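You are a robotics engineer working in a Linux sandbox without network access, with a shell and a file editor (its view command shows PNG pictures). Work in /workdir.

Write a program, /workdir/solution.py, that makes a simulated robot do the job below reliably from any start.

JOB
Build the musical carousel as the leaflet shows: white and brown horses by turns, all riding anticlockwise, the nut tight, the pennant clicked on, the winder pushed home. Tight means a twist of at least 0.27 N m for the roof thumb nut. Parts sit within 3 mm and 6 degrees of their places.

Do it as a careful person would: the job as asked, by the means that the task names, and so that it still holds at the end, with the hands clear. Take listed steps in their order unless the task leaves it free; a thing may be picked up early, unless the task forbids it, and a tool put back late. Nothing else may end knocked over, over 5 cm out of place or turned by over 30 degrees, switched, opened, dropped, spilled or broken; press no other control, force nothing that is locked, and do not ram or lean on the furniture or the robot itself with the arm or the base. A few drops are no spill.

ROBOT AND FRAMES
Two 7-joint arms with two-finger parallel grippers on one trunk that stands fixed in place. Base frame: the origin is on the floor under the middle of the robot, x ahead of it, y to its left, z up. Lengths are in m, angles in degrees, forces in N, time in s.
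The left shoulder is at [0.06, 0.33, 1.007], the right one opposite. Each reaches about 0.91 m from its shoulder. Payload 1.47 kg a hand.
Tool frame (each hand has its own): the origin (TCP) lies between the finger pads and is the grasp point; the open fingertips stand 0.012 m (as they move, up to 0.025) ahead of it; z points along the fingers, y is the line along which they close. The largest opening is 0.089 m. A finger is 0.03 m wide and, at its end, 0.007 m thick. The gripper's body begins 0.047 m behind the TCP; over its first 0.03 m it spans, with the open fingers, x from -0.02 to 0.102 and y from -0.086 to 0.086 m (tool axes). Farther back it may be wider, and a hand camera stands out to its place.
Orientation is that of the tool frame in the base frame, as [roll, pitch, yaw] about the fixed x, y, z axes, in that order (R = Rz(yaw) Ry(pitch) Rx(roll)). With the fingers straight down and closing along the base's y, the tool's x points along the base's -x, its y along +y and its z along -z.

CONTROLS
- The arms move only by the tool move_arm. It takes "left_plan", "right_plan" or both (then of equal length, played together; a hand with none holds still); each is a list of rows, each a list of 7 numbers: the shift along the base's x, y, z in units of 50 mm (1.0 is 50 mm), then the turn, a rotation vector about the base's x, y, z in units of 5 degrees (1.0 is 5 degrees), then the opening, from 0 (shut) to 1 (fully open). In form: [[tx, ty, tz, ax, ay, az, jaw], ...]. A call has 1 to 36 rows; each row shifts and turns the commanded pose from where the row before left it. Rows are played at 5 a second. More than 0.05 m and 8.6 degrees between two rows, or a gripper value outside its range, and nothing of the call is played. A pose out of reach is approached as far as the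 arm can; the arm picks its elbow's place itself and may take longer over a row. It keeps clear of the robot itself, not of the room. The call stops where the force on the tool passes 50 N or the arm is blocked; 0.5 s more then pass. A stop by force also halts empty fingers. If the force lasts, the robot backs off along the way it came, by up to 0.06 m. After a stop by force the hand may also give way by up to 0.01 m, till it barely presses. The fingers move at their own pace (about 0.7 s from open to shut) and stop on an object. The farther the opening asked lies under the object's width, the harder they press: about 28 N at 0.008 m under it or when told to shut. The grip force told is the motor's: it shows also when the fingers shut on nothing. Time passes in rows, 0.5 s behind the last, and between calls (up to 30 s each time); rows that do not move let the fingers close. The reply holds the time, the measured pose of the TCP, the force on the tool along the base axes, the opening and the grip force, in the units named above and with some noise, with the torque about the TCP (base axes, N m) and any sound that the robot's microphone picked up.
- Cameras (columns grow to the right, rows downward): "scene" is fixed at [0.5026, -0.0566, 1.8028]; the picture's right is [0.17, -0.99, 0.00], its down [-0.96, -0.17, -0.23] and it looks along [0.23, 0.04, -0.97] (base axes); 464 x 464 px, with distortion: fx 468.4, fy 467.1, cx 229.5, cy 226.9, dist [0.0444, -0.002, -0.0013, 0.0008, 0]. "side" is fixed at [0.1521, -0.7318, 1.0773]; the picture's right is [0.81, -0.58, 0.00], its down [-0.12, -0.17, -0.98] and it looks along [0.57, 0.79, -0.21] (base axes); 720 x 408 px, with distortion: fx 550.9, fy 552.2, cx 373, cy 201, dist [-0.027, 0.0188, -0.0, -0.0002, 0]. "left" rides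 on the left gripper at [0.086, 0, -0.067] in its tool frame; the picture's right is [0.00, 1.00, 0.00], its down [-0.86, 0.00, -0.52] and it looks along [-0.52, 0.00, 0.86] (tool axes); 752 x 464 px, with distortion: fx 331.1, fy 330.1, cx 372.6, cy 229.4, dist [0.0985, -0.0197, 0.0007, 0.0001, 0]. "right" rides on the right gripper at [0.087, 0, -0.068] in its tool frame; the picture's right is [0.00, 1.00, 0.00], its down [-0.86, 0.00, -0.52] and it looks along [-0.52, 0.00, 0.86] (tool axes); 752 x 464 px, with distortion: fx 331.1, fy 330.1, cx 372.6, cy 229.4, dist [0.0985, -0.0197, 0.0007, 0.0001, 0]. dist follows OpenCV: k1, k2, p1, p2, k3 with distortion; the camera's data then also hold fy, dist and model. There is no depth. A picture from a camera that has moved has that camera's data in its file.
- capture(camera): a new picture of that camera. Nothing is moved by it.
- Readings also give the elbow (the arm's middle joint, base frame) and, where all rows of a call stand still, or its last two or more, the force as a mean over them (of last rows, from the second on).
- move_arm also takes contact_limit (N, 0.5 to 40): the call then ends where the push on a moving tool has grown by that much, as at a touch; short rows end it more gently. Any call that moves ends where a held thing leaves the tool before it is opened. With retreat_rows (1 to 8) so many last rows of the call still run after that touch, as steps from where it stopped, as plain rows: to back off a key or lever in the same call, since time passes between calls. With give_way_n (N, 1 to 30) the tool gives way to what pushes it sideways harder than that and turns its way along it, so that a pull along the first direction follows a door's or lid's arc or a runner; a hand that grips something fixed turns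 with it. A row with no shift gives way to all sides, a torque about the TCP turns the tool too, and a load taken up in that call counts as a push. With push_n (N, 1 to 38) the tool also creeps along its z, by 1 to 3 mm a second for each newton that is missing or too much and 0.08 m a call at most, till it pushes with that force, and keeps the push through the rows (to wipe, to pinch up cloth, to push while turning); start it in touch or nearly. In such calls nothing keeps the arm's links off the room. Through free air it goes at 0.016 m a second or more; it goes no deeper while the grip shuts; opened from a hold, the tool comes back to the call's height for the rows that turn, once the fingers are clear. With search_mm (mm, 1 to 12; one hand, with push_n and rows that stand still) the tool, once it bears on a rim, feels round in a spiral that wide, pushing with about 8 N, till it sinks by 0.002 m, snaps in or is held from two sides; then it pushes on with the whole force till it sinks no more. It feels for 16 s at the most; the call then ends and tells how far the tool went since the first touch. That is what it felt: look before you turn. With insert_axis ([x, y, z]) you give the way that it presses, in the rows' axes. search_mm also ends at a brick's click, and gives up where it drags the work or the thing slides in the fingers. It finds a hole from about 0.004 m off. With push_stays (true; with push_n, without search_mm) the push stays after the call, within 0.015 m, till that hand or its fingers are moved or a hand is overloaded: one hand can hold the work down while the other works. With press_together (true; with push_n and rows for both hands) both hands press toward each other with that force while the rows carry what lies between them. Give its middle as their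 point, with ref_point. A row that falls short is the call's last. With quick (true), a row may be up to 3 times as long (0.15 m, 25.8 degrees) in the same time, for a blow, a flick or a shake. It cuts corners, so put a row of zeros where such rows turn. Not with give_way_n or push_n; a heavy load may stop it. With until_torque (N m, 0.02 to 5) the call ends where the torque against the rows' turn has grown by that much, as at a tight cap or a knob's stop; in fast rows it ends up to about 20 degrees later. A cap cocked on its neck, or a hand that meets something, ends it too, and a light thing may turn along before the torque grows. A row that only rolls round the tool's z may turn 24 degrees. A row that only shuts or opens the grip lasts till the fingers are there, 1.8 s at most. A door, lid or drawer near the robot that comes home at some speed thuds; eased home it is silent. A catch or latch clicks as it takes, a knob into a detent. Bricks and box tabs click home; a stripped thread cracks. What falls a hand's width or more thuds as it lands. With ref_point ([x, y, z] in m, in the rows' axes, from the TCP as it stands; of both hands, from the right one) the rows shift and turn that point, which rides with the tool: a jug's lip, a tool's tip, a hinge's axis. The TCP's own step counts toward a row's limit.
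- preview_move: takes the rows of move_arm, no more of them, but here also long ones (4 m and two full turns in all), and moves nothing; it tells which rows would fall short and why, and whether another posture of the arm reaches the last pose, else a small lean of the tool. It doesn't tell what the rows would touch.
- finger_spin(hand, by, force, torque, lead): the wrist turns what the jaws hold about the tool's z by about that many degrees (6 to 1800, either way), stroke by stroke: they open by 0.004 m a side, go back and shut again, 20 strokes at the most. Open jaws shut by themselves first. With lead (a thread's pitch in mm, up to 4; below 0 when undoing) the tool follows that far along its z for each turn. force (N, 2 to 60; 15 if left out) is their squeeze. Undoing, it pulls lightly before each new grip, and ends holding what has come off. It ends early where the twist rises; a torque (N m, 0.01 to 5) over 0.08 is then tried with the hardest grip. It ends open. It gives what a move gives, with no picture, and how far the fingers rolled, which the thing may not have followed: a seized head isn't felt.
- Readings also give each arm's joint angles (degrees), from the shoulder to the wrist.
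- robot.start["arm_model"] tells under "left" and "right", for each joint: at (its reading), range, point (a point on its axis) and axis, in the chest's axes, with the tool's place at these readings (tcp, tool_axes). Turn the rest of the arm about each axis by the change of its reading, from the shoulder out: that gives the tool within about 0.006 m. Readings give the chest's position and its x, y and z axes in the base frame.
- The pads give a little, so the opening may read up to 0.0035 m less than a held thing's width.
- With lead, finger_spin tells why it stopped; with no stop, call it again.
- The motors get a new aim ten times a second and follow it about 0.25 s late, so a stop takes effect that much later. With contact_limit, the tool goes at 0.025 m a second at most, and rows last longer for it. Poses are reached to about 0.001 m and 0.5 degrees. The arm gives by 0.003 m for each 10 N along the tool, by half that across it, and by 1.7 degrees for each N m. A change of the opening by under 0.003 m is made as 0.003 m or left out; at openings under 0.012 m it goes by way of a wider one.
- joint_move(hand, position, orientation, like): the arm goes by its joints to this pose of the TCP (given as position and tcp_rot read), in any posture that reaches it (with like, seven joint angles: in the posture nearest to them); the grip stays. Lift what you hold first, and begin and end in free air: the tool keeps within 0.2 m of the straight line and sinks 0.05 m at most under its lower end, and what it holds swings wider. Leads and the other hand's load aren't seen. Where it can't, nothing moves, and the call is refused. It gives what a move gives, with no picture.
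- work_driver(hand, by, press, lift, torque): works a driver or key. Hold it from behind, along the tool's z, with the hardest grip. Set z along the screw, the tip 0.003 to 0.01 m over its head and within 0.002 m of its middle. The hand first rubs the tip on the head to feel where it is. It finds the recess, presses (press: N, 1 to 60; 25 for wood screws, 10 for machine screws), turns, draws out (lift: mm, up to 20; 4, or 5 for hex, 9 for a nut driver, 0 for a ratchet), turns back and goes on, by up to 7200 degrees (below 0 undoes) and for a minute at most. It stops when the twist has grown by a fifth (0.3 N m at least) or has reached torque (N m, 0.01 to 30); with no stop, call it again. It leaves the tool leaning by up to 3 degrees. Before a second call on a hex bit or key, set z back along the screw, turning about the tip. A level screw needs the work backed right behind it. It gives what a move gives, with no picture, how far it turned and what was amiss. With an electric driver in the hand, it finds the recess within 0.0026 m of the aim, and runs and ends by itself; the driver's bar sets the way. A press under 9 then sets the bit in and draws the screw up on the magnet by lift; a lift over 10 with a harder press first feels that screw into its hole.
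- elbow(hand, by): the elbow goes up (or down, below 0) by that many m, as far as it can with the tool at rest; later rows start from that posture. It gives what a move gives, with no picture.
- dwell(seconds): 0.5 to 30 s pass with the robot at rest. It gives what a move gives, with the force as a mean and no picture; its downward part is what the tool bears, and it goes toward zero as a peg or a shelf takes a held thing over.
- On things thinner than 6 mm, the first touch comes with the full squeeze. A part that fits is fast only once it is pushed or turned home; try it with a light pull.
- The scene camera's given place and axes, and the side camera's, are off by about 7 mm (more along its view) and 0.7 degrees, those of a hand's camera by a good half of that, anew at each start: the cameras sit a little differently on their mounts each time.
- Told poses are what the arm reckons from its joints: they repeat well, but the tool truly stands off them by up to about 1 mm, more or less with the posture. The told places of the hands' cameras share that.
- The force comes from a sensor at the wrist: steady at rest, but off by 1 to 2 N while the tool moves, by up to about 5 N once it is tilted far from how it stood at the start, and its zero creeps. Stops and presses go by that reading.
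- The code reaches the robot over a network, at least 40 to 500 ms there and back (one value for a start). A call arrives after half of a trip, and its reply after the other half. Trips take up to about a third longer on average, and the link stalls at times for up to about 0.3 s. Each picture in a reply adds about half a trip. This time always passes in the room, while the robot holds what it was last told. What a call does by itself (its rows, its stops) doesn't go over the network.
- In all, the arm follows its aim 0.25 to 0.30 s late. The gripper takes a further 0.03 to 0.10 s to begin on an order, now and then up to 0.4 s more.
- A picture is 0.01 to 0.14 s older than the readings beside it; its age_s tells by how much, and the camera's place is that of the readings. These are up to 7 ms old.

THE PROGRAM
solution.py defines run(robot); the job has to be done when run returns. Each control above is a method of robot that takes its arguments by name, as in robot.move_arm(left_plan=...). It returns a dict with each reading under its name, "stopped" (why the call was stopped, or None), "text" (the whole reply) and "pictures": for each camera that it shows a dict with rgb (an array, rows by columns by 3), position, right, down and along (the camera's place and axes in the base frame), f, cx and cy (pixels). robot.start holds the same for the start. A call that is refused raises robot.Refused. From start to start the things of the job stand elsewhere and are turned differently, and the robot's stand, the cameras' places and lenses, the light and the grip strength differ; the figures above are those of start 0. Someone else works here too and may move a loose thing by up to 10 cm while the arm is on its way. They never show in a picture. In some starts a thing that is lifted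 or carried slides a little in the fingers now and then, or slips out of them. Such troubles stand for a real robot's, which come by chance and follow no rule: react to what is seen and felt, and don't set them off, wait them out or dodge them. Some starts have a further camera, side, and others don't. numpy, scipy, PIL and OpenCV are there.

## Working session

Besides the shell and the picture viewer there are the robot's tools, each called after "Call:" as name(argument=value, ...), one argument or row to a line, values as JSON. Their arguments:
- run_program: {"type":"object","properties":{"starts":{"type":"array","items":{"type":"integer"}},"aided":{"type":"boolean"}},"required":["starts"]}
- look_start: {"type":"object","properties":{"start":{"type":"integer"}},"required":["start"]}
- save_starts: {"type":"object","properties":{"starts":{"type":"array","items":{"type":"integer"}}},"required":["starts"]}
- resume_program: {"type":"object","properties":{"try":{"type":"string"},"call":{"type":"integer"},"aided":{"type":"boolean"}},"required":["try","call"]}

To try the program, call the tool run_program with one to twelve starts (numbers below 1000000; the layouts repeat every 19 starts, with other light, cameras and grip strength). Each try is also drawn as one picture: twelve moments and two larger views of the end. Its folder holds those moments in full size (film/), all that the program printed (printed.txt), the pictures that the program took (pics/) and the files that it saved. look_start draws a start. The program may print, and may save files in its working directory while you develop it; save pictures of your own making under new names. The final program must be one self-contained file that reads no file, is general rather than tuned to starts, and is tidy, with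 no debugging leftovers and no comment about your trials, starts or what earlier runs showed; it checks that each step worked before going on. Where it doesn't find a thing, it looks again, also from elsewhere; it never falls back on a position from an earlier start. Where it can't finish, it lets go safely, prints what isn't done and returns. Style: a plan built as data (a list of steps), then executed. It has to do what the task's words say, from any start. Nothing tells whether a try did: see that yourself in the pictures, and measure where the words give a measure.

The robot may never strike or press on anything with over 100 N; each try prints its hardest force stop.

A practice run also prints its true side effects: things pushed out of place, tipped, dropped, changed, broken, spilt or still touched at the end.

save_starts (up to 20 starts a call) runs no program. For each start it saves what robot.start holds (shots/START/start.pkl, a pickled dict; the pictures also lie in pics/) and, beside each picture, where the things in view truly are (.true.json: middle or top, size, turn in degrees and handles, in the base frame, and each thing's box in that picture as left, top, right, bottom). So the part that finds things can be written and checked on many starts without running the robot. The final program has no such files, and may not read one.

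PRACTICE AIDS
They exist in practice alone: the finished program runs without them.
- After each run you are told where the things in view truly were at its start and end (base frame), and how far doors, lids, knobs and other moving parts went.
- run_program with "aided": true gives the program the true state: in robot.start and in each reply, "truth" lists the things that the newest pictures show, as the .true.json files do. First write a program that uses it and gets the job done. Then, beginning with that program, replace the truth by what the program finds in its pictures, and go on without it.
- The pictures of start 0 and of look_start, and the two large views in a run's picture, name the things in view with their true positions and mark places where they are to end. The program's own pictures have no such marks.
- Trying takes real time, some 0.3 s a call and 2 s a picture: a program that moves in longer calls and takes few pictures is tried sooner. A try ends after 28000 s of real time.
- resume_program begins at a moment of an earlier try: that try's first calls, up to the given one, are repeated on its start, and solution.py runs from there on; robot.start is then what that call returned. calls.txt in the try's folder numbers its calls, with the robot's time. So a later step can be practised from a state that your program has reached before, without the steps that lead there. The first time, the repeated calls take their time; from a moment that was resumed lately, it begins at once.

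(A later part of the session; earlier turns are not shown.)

```bash
cd /workdir && wc -l src/*.py && cat build.py devtail.py
```

```text
  247 src/a_geom.py
  106 src/b_kit.py
  335 src/c_vision.py
  272 src/d_arm.py
  169 src/e_bench.py
   56 src/f_grip.py
   89 src/g_steps.py
   29 src/y_plan.py
 1303 total
"""build.py                      -> final solution.py
   build.py EXP [RUN CALL]       -> dev build with exp/EXP.py, optionally resuming from runs/RUN*/stateCALL.pkl"""
import sys,glob,base64,zlib
src=''.join(open(f).read()+'\n' for f in sorted(glob.glob('/workdir/src/*.py'))).rstrip()+'\n'
if len(sys.argv)>1:
    src+=open('/workdir/devtail.py').read()
    if len(sys.argv)>2:
        r=sys.argv[2].split('.'); f=glob.glob('/workdir/runs/%03d_%s/state%04d.pkl'%(int(r[0]),'start'+r[1] if len(r)>1 else '*',int(sys.argv[3])))[0]
        src+='RESUME = pickle.loads(zlib.decompress(base64.b64decode(%r)))\n'%base64.b64encode(zlib.compress(open(f,'rb').read()))
    else: src+='RESUME = None\n'
    src+=open('/workdir/exp/%s.py'%sys.argv[1]).read()
compile(src,'solution.py','exec'); open('/workdir/solution.py','w').write(src); print(src.count('\n'),'lines')

# ======================================================================= DEV ONLY
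import pickle, sys, time, base64, zlib, traceback
np.set_printoptions(precision=2, suppress=True, linewidth=200)
def fmt(T): return '[%.2f %.2f %.2f | %.2f %.2f yaw %.2f]' % (*(T[:3, 3] * 1000), *rotvec(T @ turn(z=-yaw_of(T)))[:2], yaw_of(T))
class Spy:
    def __init__(s, robot, calls=0):
        s.robot, s.start, s.Refused, s.calls, s.truth = robot, dict(robot.start), robot.Refused, calls, {}; s.last = s.start
    def __getattr__(s, name):
        if name.startswith('__'): raise AttributeError(name)
        def call(**k):
            try: r = getattr(s.robot, name)(**k)
            except s.Refused as e:
                log('   REFUSED', name, e); raise
            s.calls += 1
            if name == 'capture':
                log('  #%d capture %s' % (s.calls, k['camera']))
                if 'truth' in r: s.truth = r['truth']
                return r
            if name == 'preview_move':
                log('  #%d preview %s' % (s.calls, r['text'])); return r
            s.last = r
            hs = [h for h in ('left', 'right') if h + '_plan' in k or k.get('hand') == h] or ['left', 'right']
            opt = {a: (np.round(b, 3).tolist() if not isinstance(b, (str, bool)) else b) for a, b in k.items() if not a.endswith('_plan') and a not in ('like', 'position', 'orientation', 'hand')}
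            for h in hs:
                log('  #%d %s %s n%d %s t%.0f p%s r%s F%s%s T%s w%.1f g%.0f q%s%s' % (s.calls, name[:5], h[0], len(k.get(h + '_plan', [])), opt or '', r['time'], np.array(r[h + '_position']) * 1000, np.array(r[h + '_tcp_rot']), np.array(r[h + '_force']),
                    ' M%s' % np.array(r[h + '_mean force']) if h + '_mean force' in r else '', np.array(r[h + '_ft_torque']), r[h + '_width'] * 1000, r[h + '_grip_force'], np.array(r[h + '_joint angles']).round().astype(int), ' STOP ' + str(r['stopped']).split('; the commanded pose now lies')[0].replace('the force on the tool changed by as much as was asked', 'touch') if r['stopped'] else ''))
            for l in r['text'].split('\n'):
                if not l.startswith(('time', 'left_', 'right_', 'chest', 'truth')) and 'joints allow' not in l and 'stops so far' not in l and l.strip() and l.strip() not in str(r['stopped']): log('       |', l)
            return r
        return call
_LOG = None
def log(*a):
    global _LOG
    if _LOG is None: _LOG = open('log.txt', 'w')
    _LOG.write(' '.join(' '.join(str(x).split()) if isinstance(x, np.ndarray) else str(x) for x in a).replace('[ ', '[').replace('  ', ' ').replace('  ', ' ') + '\n'); _LOG.flush()
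_print = print
def print(*a): log('PRINT', *a); _print(*a)
DEV = {}
_view_init = View.__init__
def _vi(self, picture, camera, fingers=(), told=None):
    _view_init(self, picture, camera, fingers, told)
    b = DEV.get('bench'); self.number = DEV['spy'].calls
    if b is None: return
    side = next((h.side for h in b.hands if h.camera is camera), 'scene')
    pic = {k: v for k, v in picture.items() if k != 'rgb'}
    pickle.dump(dict(pic=pic, png=cv2.imencode('.png', np.asarray(picture['rgb'], np.uint8))[1], side=side, state=state_of(b), truth=DEV['spy'].truth), open('view%04d.pkl' % self.number, 'wb'))
View.__init__ = _vi
_bench_init = Bench.__init__
def _bi(self, robot):
    _bench_init(self, robot); DEV['bench'] = self
    if RESUME: restore(self, RESUME)
Bench.__init__ = _bi
def plain(o): return {k: v for k, v in vars(o).items() if isinstance(v, (np.ndarray, float, int, bool, str, type(None), np.floating, np.bool_)) and k not in ('surface', 'stand', 'period', 'rest', 'held')}
def state_of(b):
    return dict(calls=DEV['spy'].calls, model={k: DEV['spy'].start[k] for k in ('arm_model', 'chest position', 'chest axes')},
                readings={k: v for k, v in DEV['spy'].last.items() if k not in ('pictures', 'truth', 'arm_model')},
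                board=b.board.pose, overhead=vars(b.overhead).copy(), parts={n: dict(plain(p), parent=p.parent and getattr(p.parent, 'name', None) or p.parent and p.parent.side) for n, p in b.parts.items()},
                stands=[(s.name, s.solids is HOLDER, s.pose) for s in b.stands], bench=plain(b),
                hands=[dict(camera=vars(h.camera).copy(), plain=plain(h), held=h.held and h.held.name) for h in b.hands])
def restore(b, st):
    b.board.pose = b.leaflet.pose = st['board']; vars(b.overhead).update(st['overhead']); vars(b).update(st['bench'])
    for n, p in st['parts'].items():
        p = dict(p)
        if 'pose' in p: p['local'] = p.pop('pose')
        vars(b.parts[n]).update(p); b.parts[n].parent = {**b.parts, 'left': b.hands[0], 'right': b.hands[1], None: None}[p.get('parent')]
    b.stands = [Body(n, HOLDER if k else REST, p) for n, k, p in st['stands']]
    for h, d in zip(b.hands, st['hands']):
        vars(h.camera).update(d['camera']); vars(h).update(d['plain']); h.held = d['held'] and b.parts[d['held']]
def checkpoint(tag):
    st = state_of(DEV['bench']); st['tag'] = tag
    pickle.dump(st, open('state%04d.pkl' % st['calls'], 'wb')); log('CHECKPOINT', st['calls'], tag, 'cpu %.0f' % time.process_time())
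def begin(robot):
    spy = DEV['spy'] = Spy(robot, RESUME['calls'] if RESUME else 0)
    if RESUME: spy.start = {**RESUME['readings'], **{k: v for k, v in spy.start.items() if v is not None}, **RESUME['model']}; spy.last = spy.start
    return spy
def truth(*words):
    T = DEV['spy'].truth; T = T if isinstance(T, list) else T.get('things', [])
    log('TRUTH', *['%s %s yaw %s tilt %s z%s;' % (x['name'], x['centre'], x['yaw'], x['tilt'], x['foot_top_z']) for x in T if any(w in x['name'] for w in words)])
def guarded(f):
    def run(robot):
        try: f(robot)
        except Exception: log(traceback.format_exc()[-700:]); _print('EXCEPTION')
    return run
def near(*parts):
    T = DEV['spy'].truth
    for p in parts:
        c = apply(p.pose, (p.surface.min(0) + p.surface.max(0)) / 2); key = p.name.split()[-1]
        xs = [x for x in T if x['name'].endswith(key)]
        if xs:
            x = min(xs, key=lambda x: norm(c - x['centre']))
            log('TRUE', p.name, x['centre'], 'off', (np.array(x['centre']) - c) * 1000, 'yaw', x['yaw'], 'believed %.1f' % yaw_of(p.pose), 'tilt', x['tilt'], x['foot_top_z'])
```

```bash
cd /workdir && cat src/a_geom.py src/b_kit.py
```

```text
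"""Builds the musical carousel.

The kit's parts are described as simple solids.  Their poses are found by fitting
the outlines of these solids to the pictures, first on the board, then in the hand
and at last in their places.  PLAN lists the steps; run() carries them out.
"""
from dataclasses import dataclass
from functools import cached_property, lru_cache
from itertools import product

import cv2
import numpy as np
from scipy.ndimage import gaussian_filter1d
from scipy.sparse.csgraph import dijkstra
from scipy.spatial import ConvexHull
from scipy.spatial.transform import Rotation

MM = 0.001
UP = np.array([0.0, 0.0, 1.0])


# ---------------------------------------------------------------- poses (4 x 4)

def shift(x=0.0, y=0.0, z=0.0):
    pose = np.eye(4)
    pose[:3, 3] = x, y, z
    return pose


def turn(x=0.0, y=0.0, z=0.0):
    """The pose of a rotation vector given in degrees."""
    pose = np.eye(4)
    pose[:3, :3] = cv2.Rodrigues(np.radians([x, y, z]))[0]
    return pose


def inv(pose):
    return np.linalg.inv(pose)


def apply(pose, points):
    return np.asarray(points) @ pose[:3, :3].T + pose[:3, 3]


def rotvec(pose):
    return Rotation.from_matrix(pose[:3, :3]).as_rotvec(degrees=True)


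def yaw_of(pose):
    return np.degrees(np.arctan2(pose[1, 0] - pose[0, 1], pose[0, 0] + pose[1, 1]))


def tilt_of(pose):
    return np.degrees(np.arccos(np.clip(pose[2, 2], -1, 1)))


def wrap(angle, period=360.0):
    return (angle + period / 2) % period - period / 2


def norm(vectors):
    return np.linalg.norm(vectors, axis=-1)


def unit(vectors):
    return vectors / np.maximum(norm(vectors), 1e-12)[..., None]


# ---------------------------------------------------------------- solids

(ANY, FELT, WOOD, PINK, CREAM, BLUE, BRASS, RED, WHITE, BROWN, NAVY, STEEL, SILVER, MIRROR,
 HOLE, HIDDEN, STRIPED) = range(17)
STRIPE = np.pi / 6


def along_line(start, end, spacing):
    """Evenly spaced points on a straight edge, and the edge's direction at each."""
    count = int(np.clip(norm(end - start) / spacing, 1, 80))
    share = (np.arange(count)[:, None] + 0.5) / count
    return start + share * (end - start), np.tile(unit(end - start), (count, 1))


def along_circle(radius, height, spacing):
    count = int(np.clip(2 * np.pi * radius / spacing, 12, 120))
    a = (np.arange(count) + 0.5) * 2 * np.pi / count
    return (np.c_[radius * np.cos(a), radius * np.sin(a), np.full(count, height)],
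            np.c_[-np.sin(a), np.cos(a), np.zeros(count)])


class Lathe:
    """A profile of (radius, height, colour up to the next point) in mm, spun about z."""

    def __init__(self, profile, frame=np.eye(4)):
        self.r, self.z = np.array([p[:2] for p in profile], float).T * MM
        self.colours = [p[2] for p in profile[:-1]]
        self.frame, self.back = frame, inv(frame)
        self.centre = apply(frame, [0, 0, (self.z.min() + self.z.max()) / 2])
        self.radius = np.hypot(self.r.max(), np.ptp(self.z) / 2)

    def bands(self):
        return zip(self.r, self.z, self.r[1:], self.z[1:], self.colours)

    def hit(self, eye, rays):
        """Distance and colour of the first surface along each unit ray."""
        (ex, ey, ez), (dx, dy, dz) = apply(self.back, eye), self.back[:3, :3] @ rays.T
        best, colours = np.full(len(rays), np.inf), np.zeros(len(rays), int)
        with np.errstate(all="ignore"):
            for r0, z0, r1, z1, colour in self.bands():
                if z0 == z1:
                    t = (z0 - ez) / dz
                    r = np.hypot(ex + t * dx, ey + t * dy)
                    found = [(t, (r - r0) * (r - r1) <= 0)]
                else:
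                    slope = (r1 - r0) / (z1 - z0)
                    at_eye = r0 + slope * (ez - z0)
                    a = dx * dx + dy * dy - (slope * dz) ** 2
                    b = ex * dx + ey * dy - at_eye * slope * dz
                    root = np.sqrt(b * b - a * (ex * ex + ey * ey - at_eye ** 2))
                    found = [(t, (ez + t * dz - z0) * (ez + t * dz - z1) <= 0)
                             for t in ((-b - root) / a, (-b + root) / a)]
                for t, inside in found:
                    nearer = inside & (t > 0) & (t < best)
                    best[nearer], colours[nearer] = t[nearer], colour
        on = colours == STRIPED
        stripe = np.arctan2(ey + best[on] * dy[on], ex + best[on] * dx[on]) // STRIPE
        colours[on] = np.where(stripe % 2, PINK, CREAM)
        return best, colours

    def edges(self, eye, spacing):
        """Points and directions on the circles and on the outline seen from the eye."""
        ex, ey, ez = apply(self.back, eye)
        found = [along_circle(r, z, spacing) for r, z in zip(self.r, self.z) if r > 0]
        for r0, z0, r1, z1, colour in self.bands():
            if abs(z1 - z0) < 2.5 * MM:
                continue
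            cosine = (r0 + (r1 - r0) / (z1 - z0) * (ez - z0)) / max(np.hypot(ex, ey), 1e-9)
            angles = list(np.arange(12) * STRIPE) if colour == STRIPED else []
            if abs(cosine) < 1:
                angles += [np.arctan2(ey, ex) + side * np.arccos(cosine) for side in (-1, 1)]
            for a in angles:
                out = np.array([np.cos(a), np.sin(a), 0])
                found.append(along_line(r0 * out + z0 * UP, r1 * out + z1 * UP, spacing))
        return [(apply(self.frame, p), d @ self.frame[:3, :3].T) for p, d in found]

    def surface(self, spacing):
        levels = [level for r0, z0, r1, z1, _ in self.bands() for level in
                  np.linspace((r0, z0), (r1, z1), 2 + int(np.hypot(r1 - r0, z1 - z0) / spacing))]
        return apply(self.frame, np.concatenate([along_circle(r, z, spacing)[0] for r, z in levels]))


class Block:
    """The convex hull of some corners, given in mm."""

    def __init__(self, corners, colour, frame=np.eye(4)):
        self.corners = apply(frame, np.array(corners, float) * MM)
        hull = ConvexHull(self.corners)
        self.planes = np.unique(hull.equations.round(7), axis=0)
        self.lines = [np.delete(hull.simplices[i], k)
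                      for i, others in enumerate(hull.neighbors) for k, j in enumerate(others)
                      if i < j and hull.equations[i, :3] @ hull.equations[j, :3] < 0.999]
        self.colour = colour
        self.centre = self.corners.mean(axis=0)
        self.radius = norm(self.corners - self.centre).max()

    def hit(self, eye, rays):
        rate = self.planes[:, :3] @ rays.T + 1e-15
        t = -(self.planes[:, :3] @ eye + self.planes[:, 3])[:, None] / rate
        enter = np.where(rate < 0, t, -np.inf).max(axis=0)
        leave = np.where(rate > 0, t, np.inf).min(axis=0)
        return (np.where((enter < leave) & (enter > 0), enter, np.inf),
                np.full(len(rays), self.colour))

    def edges(self, eye, spacing):
        return [along_line(*self.corners[line], spacing) for line in self.lines]

    def surface(self, spacing):
        return np.concatenate([self.corners] + [points for points, _ in self.edges(None, spacing)])

    def distance(self, points):
        """How far the nearest of the points lies outside, at least."""
        return (points @ self.planes[:, :3].T + self.planes[:, 3]).max(axis=1).min(initial=1.0)


def box(x, y, z, colour, frame=np.eye(4)):
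    return Block([(a, b, c) for a in x for b in y for c in z], colour, frame)


def bevelled(x, y, z, bevel, colour):
    corners = np.array(list(product(x, y, z)), float)
    inward = bevel * np.sign(corners.mean(axis=0) - corners)
    return Block(np.concatenate([corners + inward * face for face in 1 - np.eye(3)]), colour)


def plate(outline, z, colour, frame=np.eye(4)):
    """An outline in x and y, between two heights."""
    return Block([(a, b, c) for a, b in outline for c in z], colour, frame)


def upright(outline, y, colour):
    """An outline in x and z, between two values of y."""
    return Block([(a, b, c) for a, c in outline for b in y], colour)


class Body:
    """Solids that move together.  A body that is attached to a parent moves with it."""

    def __init__(self, name, solids, pose=None, spacing=6 * MM):
        self.name, self.solids, self.spacing = name, solids, spacing
        self.parent, self.local = None, pose

    @property
    def pose(self):
        return self.parent.pose @ self.local if self.parent else self.local

    @pose.setter
    def pose(self, pose):
        self.local = inv(self.parent.pose) @ pose if self.parent else pose

    def attach(self, parent):
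        pose, self.parent = self.pose, parent
        self.pose = pose

    def rides_on(self, thing):
        return self is thing or isinstance(self.parent, Body) and self.parent.rides_on(thing)

    @cached_property
    def surface(self):
        return np.unique(np.concatenate([s.surface(self.spacing) for s in self.solids]).round(4), axis=0)


def cast(bodies, eye, rays):
    """Distance, colour and body number of what each unit ray meets first."""
    best = np.full(len(rays), np.inf)
    colours, owners = np.full(len(rays), ANY), np.full(len(rays), -1)
    for number, body in enumerate(bodies):
        start, local = apply(inv(body.pose), eye), rays @ body.pose[:3, :3]
        toward = np.array([solid.centre for solid in body.solids]) - start
        miss = (toward ** 2).sum(axis=1) - [solid.radius ** 2 for solid in body.solids]
        within = (toward @ local.T) ** 2 > miss[:, None]
        for index in np.flatnonzero(within.any(axis=1)):
            near = np.flatnonzero(within[index])
            t, colour = body.solids[index].hit(start, local[near])
            nearer = t < best[near]
            near = near[nearer]
            best[near], colours[near], owners[near] = t[nearer], colour[nearer], number
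    return best, colours, owners


# ---------------------------------------------------------------- the kit
# A part's origin is the middle of its foot (the winder's lies on its axis).  The kit's
# frame is the drum's, with x toward the winder's bush.

ALONG_X, ALONG_Y = turn(y=90), turn(x=-90)
FELT_HEIGHT = 0.749
FELT_SIZE = np.array([0.705, 0.315])
SPINDLE_TOP = 211 * MM
SOCKET_RADIUS = 45 * MM

BOARD = [box((-352.5, 352.5), (-157.3, 157.3), (-7, 0), FELT),
         box((-360, 360), (-165, 165), (-7, -0.05), WOOD)]
LEAFLET = [Block([(x, y, z) for x in (left, left + 30)
                  for y, z in ((195, -9), (310, 270), (440, 270), (440, -9))], ANY)
           for left in range(-270, 270, 30)]
HOLDER = [Lathe([(9.4, 0, BROWN), (9.4, 13, BROWN), (3.5, 13, ANY), (0, 12)])]
REST = [box((-17, -9.4), (-5.8, 5.8), (0, 12.1), BROWN), box((6.5, 14.5), (-5.2, 5.2), (0, 12.1), BROWN)]
DRUM = [Lathe([(0, 0.2, PINK), (69.1, 0.2, PINK), (69.1, 6.6, PINK), (65.6, 10.1, PINK),
               (65.6, 33.6, BRASS), (65.6, 37.4, PINK), (64.4, 40, PINK), (58, 40, PINK),
               (58, 12, PINK), (0, 12)]),
        Lathe([(0, 12, MIRROR), (3, 12, MIRROR), (3, 209.5, MIRROR), (1.5, 211, MIRROR), (0, 211)]),
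        Lathe([(0, 52, BRASS), (7.8, 52, BRASS), (7.8, 72, BRASS), (4.4, 72, ANY), (0, 72)],
              shift(z=24 * MM) @ ALONG_X),
        *[box(x, (-23.6, 23.6), (12, 18.7), CREAM) for x in ((10.8, 13.4), (46.6, 49.2))],
        *[box((10.8, 49.2), y, (12, 18.7), CREAM) for y in ((-23.6, -20.8), (20.8, 23.6))]]
MOVEMENT = [bevelled((-15.7, 15.7), (-19.7, 19.7), (0.3, 7.9), 0.6, STEEL),
            bevelled((-8.8, 8.8), (-19.5, -6.1), (6, 25.7), 1.6, STEEL),
            box((-15, -1), (-4, 18), (7, 10.4), STEEL),
            Lathe([(0, -4.8, BRASS), (5.9, -4.8, BRASS), (5.9, 18.9, BRASS), (0, 18.9)],
                  shift(5 * MM, 0, 14.3 * MM) @ ALONG_Y)]
WINDER = [Lathe([(0, -19, BRASS), (2.9, -19, BRASS), (2.9, 6, BRASS), (0, 6)], ALONG_X),
          *[plate([(3.4, 0), (9.3, 12.9 * s), (11.9, 14 * s), (16.3, 13.7 * s), (18.6, 11 * s),
                   (16.7, 0)], (-2.8, 2.8), BRASS) for s in (-1, 1)]]
COVER = [Lathe([(0, 0.1, CREAM), (65.9, 0.1, CREAM), (65.9, 4, CREAM), (11.8, 4, CREAM),
                (11.8, 15, CREAM), (3.2, 15, HOLE), (0, 15)])]
PLATFORM = [Lathe([(0, 0.1, BLUE), (63.6, 0.1, BRASS), (63.6, 4.2, BRASS), (61.9, 4.2, BLUE),
                   (11.7, 4.2, BLUE), (11.7, 17.9, BLUE), (3.3, 17.9, HOLE), (0, 17.9)]),
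            *[Lathe([(0, 4, BRASS), (5.9, 4, BRASS), (5.9, 16.3, BRASS), (2.9, 16.2, HOLE), (0, 16.2)],
                    turn(z=angle) @ shift(SOCKET_RADIUS)) for angle in (0, 90, 180, 270)]]
COLUMN = [Lathe([(0, 0.1, BRASS), (13, 0.1, BRASS), (13, 5.2, MIRROR), (12.3, 5.2, MIRROR),
                 (12.3, 80, BRASS), (13, 80, BRASS), (13, 85.2, SILVER), (12.2, 86.1, SILVER),
                 (3.9, 86.1, ANY), (0, 86.1)])]
ROOF = [Lathe([(0, 0.1, BRASS), (68.3, 0.1, BRASS), (68.3, 2.7, STRIPED), (68.3, 8, STRIPED),
               (11.8, 24.7, PINK), (11.8, 40, PINK), (3.2, 40, HOLE), (0, 40)])]
NUT = [Lathe([(0, 0.1, BRASS), (11.8, 0.1, BRASS), (11.8, 12.5, BRASS), (2.5, 15.8, BRASS),
              (2.5, 23, BRASS), (1.4, 24, BRASS), (0, 24)])]
PENNANT = [Lathe([(0, 0.1, RED), (6.4, 0.1, RED), (6.4, 13, RED), (4.5, 14, RED), (1.1, 14, BRASS),
                  (1.1, 37.6, BRASS), (0, 37.6)]),
           upright([(1, 25), (1, 36.8), (19.6, 30.9)], (-0.3, 0.3), RED)]


def horse(coat, saddle):
    legs = ([(12, 43), (16, 46), (22.3, 41), (20, 38)],
            [(19.6, 40), (22.3, 41), (20.9, 32.6), (18, 32.6)],
            [(-17, 44), (-13, 44), (-14.2, 36.5), (-17.1, 38.5)],
            [(-14.2, 36.5), (-17.1, 38.5), (-23.3, 33.5), (-21.5, 30.7)])
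    return [Lathe([(0, 0, BRASS), (2.45, 0, BRASS), (2.45, 77.7, BRASS), (5.9, 79.7, BRASS),
                   (5.9, 90, BRASS), (2.5, 93.1, BRASS), (2.3, 95.4, BRASS), (0, 95.4)]),
            upright([(-15.8, 56.4), (-19.5, 51), (-16.5, 43.7), (12, 43.1), (16.1, 47), (16.1, 56)],
                    (-5.4, 5.4), coat),
            upright([(7.2, 56), (16.4, 52), (19.9, 70), (16.6, 73.4)], (-5.4, 5.4), coat),
            upright([(16.6, 73.4), (20.4, 71.3), (26.4, 61), (25.5, 58.6), (17.5, 61.9)],
                    (-5.4, 5.4), coat),
            box((-7, 7), (-6.1, 6.1), (48.9, 57.3), saddle),
            upright([(4.1, 58), (8, 58), (16.5, 73), (15.2, 74.8)], (-1.6, 1.6), BRASS),
            upright([(-18, 56), (-18, 52.5), (-24, 51), (-25.7, 54.1)], (-1.7, 1.7), BRASS),
            upright([(-23.1, 53), (-25.8, 53), (-27.2, 42.9), (-24.2, 42.9)], (-1.7, 1.7), BRASS),
            *[upright(leg, (2.2 * s, 4.8 * s), coat) for leg in legs for s in (-1, 1)]]


class Part(Body):
    """A part that looks the same every `period` degrees (0: round) and may lie in the given ways.

    In its seat it may lean by `play` degrees.
    """

    def __init__(self, name, solids, period=360, play=0.5, lies=(np.eye(4),), stand=None):
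        super().__init__(name, solids)
        self.period, self.play, self.lies, self.stand = period, play, lies, stand

    @property
    def middle(self):
        return apply(self.pose, self.surface.mean(axis=0))

    def free(self, off):
        """Its freedom in a fit, some `off` mm from where it is thought: seated, held or lying about."""
        if isinstance(self.parent, Body):
            return Free(self, (0.3, 0.3, 0.2), (self.play, self.play, 3 * bool(self.period)))
        if self.parent:
            pads = inv(self.local) @ shift(z=10 * MM)
            return Free(self, (off, 0.3, off), (1, 2 * off, 1), pads)
        level = inv(self.pose) @ shift(*self.pose[:3, 3])
        lean, swivel = 2 * bool(self.stand), bool(self.period or tilt_of(self.pose) > 10)
        return Free(self, (off, off, off / 10), (lean, lean, 2 * off * swivel), level)


def kit():
    """The parts by name, the easiest to see first."""
    parts = [Part("drum", DRUM), Part("cover", COVER, 0), Part("platform", PLATFORM, 90, 2),
             Part("roof", ROOF, 60, 1), Part("column", COLUMN, 0), Part("movement", MOVEMENT),
             *[Part(f"{which} white horse", horse(WHITE, RED), play=3, stand=HOLDER) for which in ("first", "second")],
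             *[Part(f"{which} brown horse", horse(BROWN, NAVY), play=3, stand=HOLDER) for which in ("first", "second")],
             Part("winder", WINDER, play=2, lies=[shift(z=15 * MM)], stand=REST),
             Part("nut", NUT, 0), Part("pennant", PENNANT)]
    return {part.name: part for part in parts}
```

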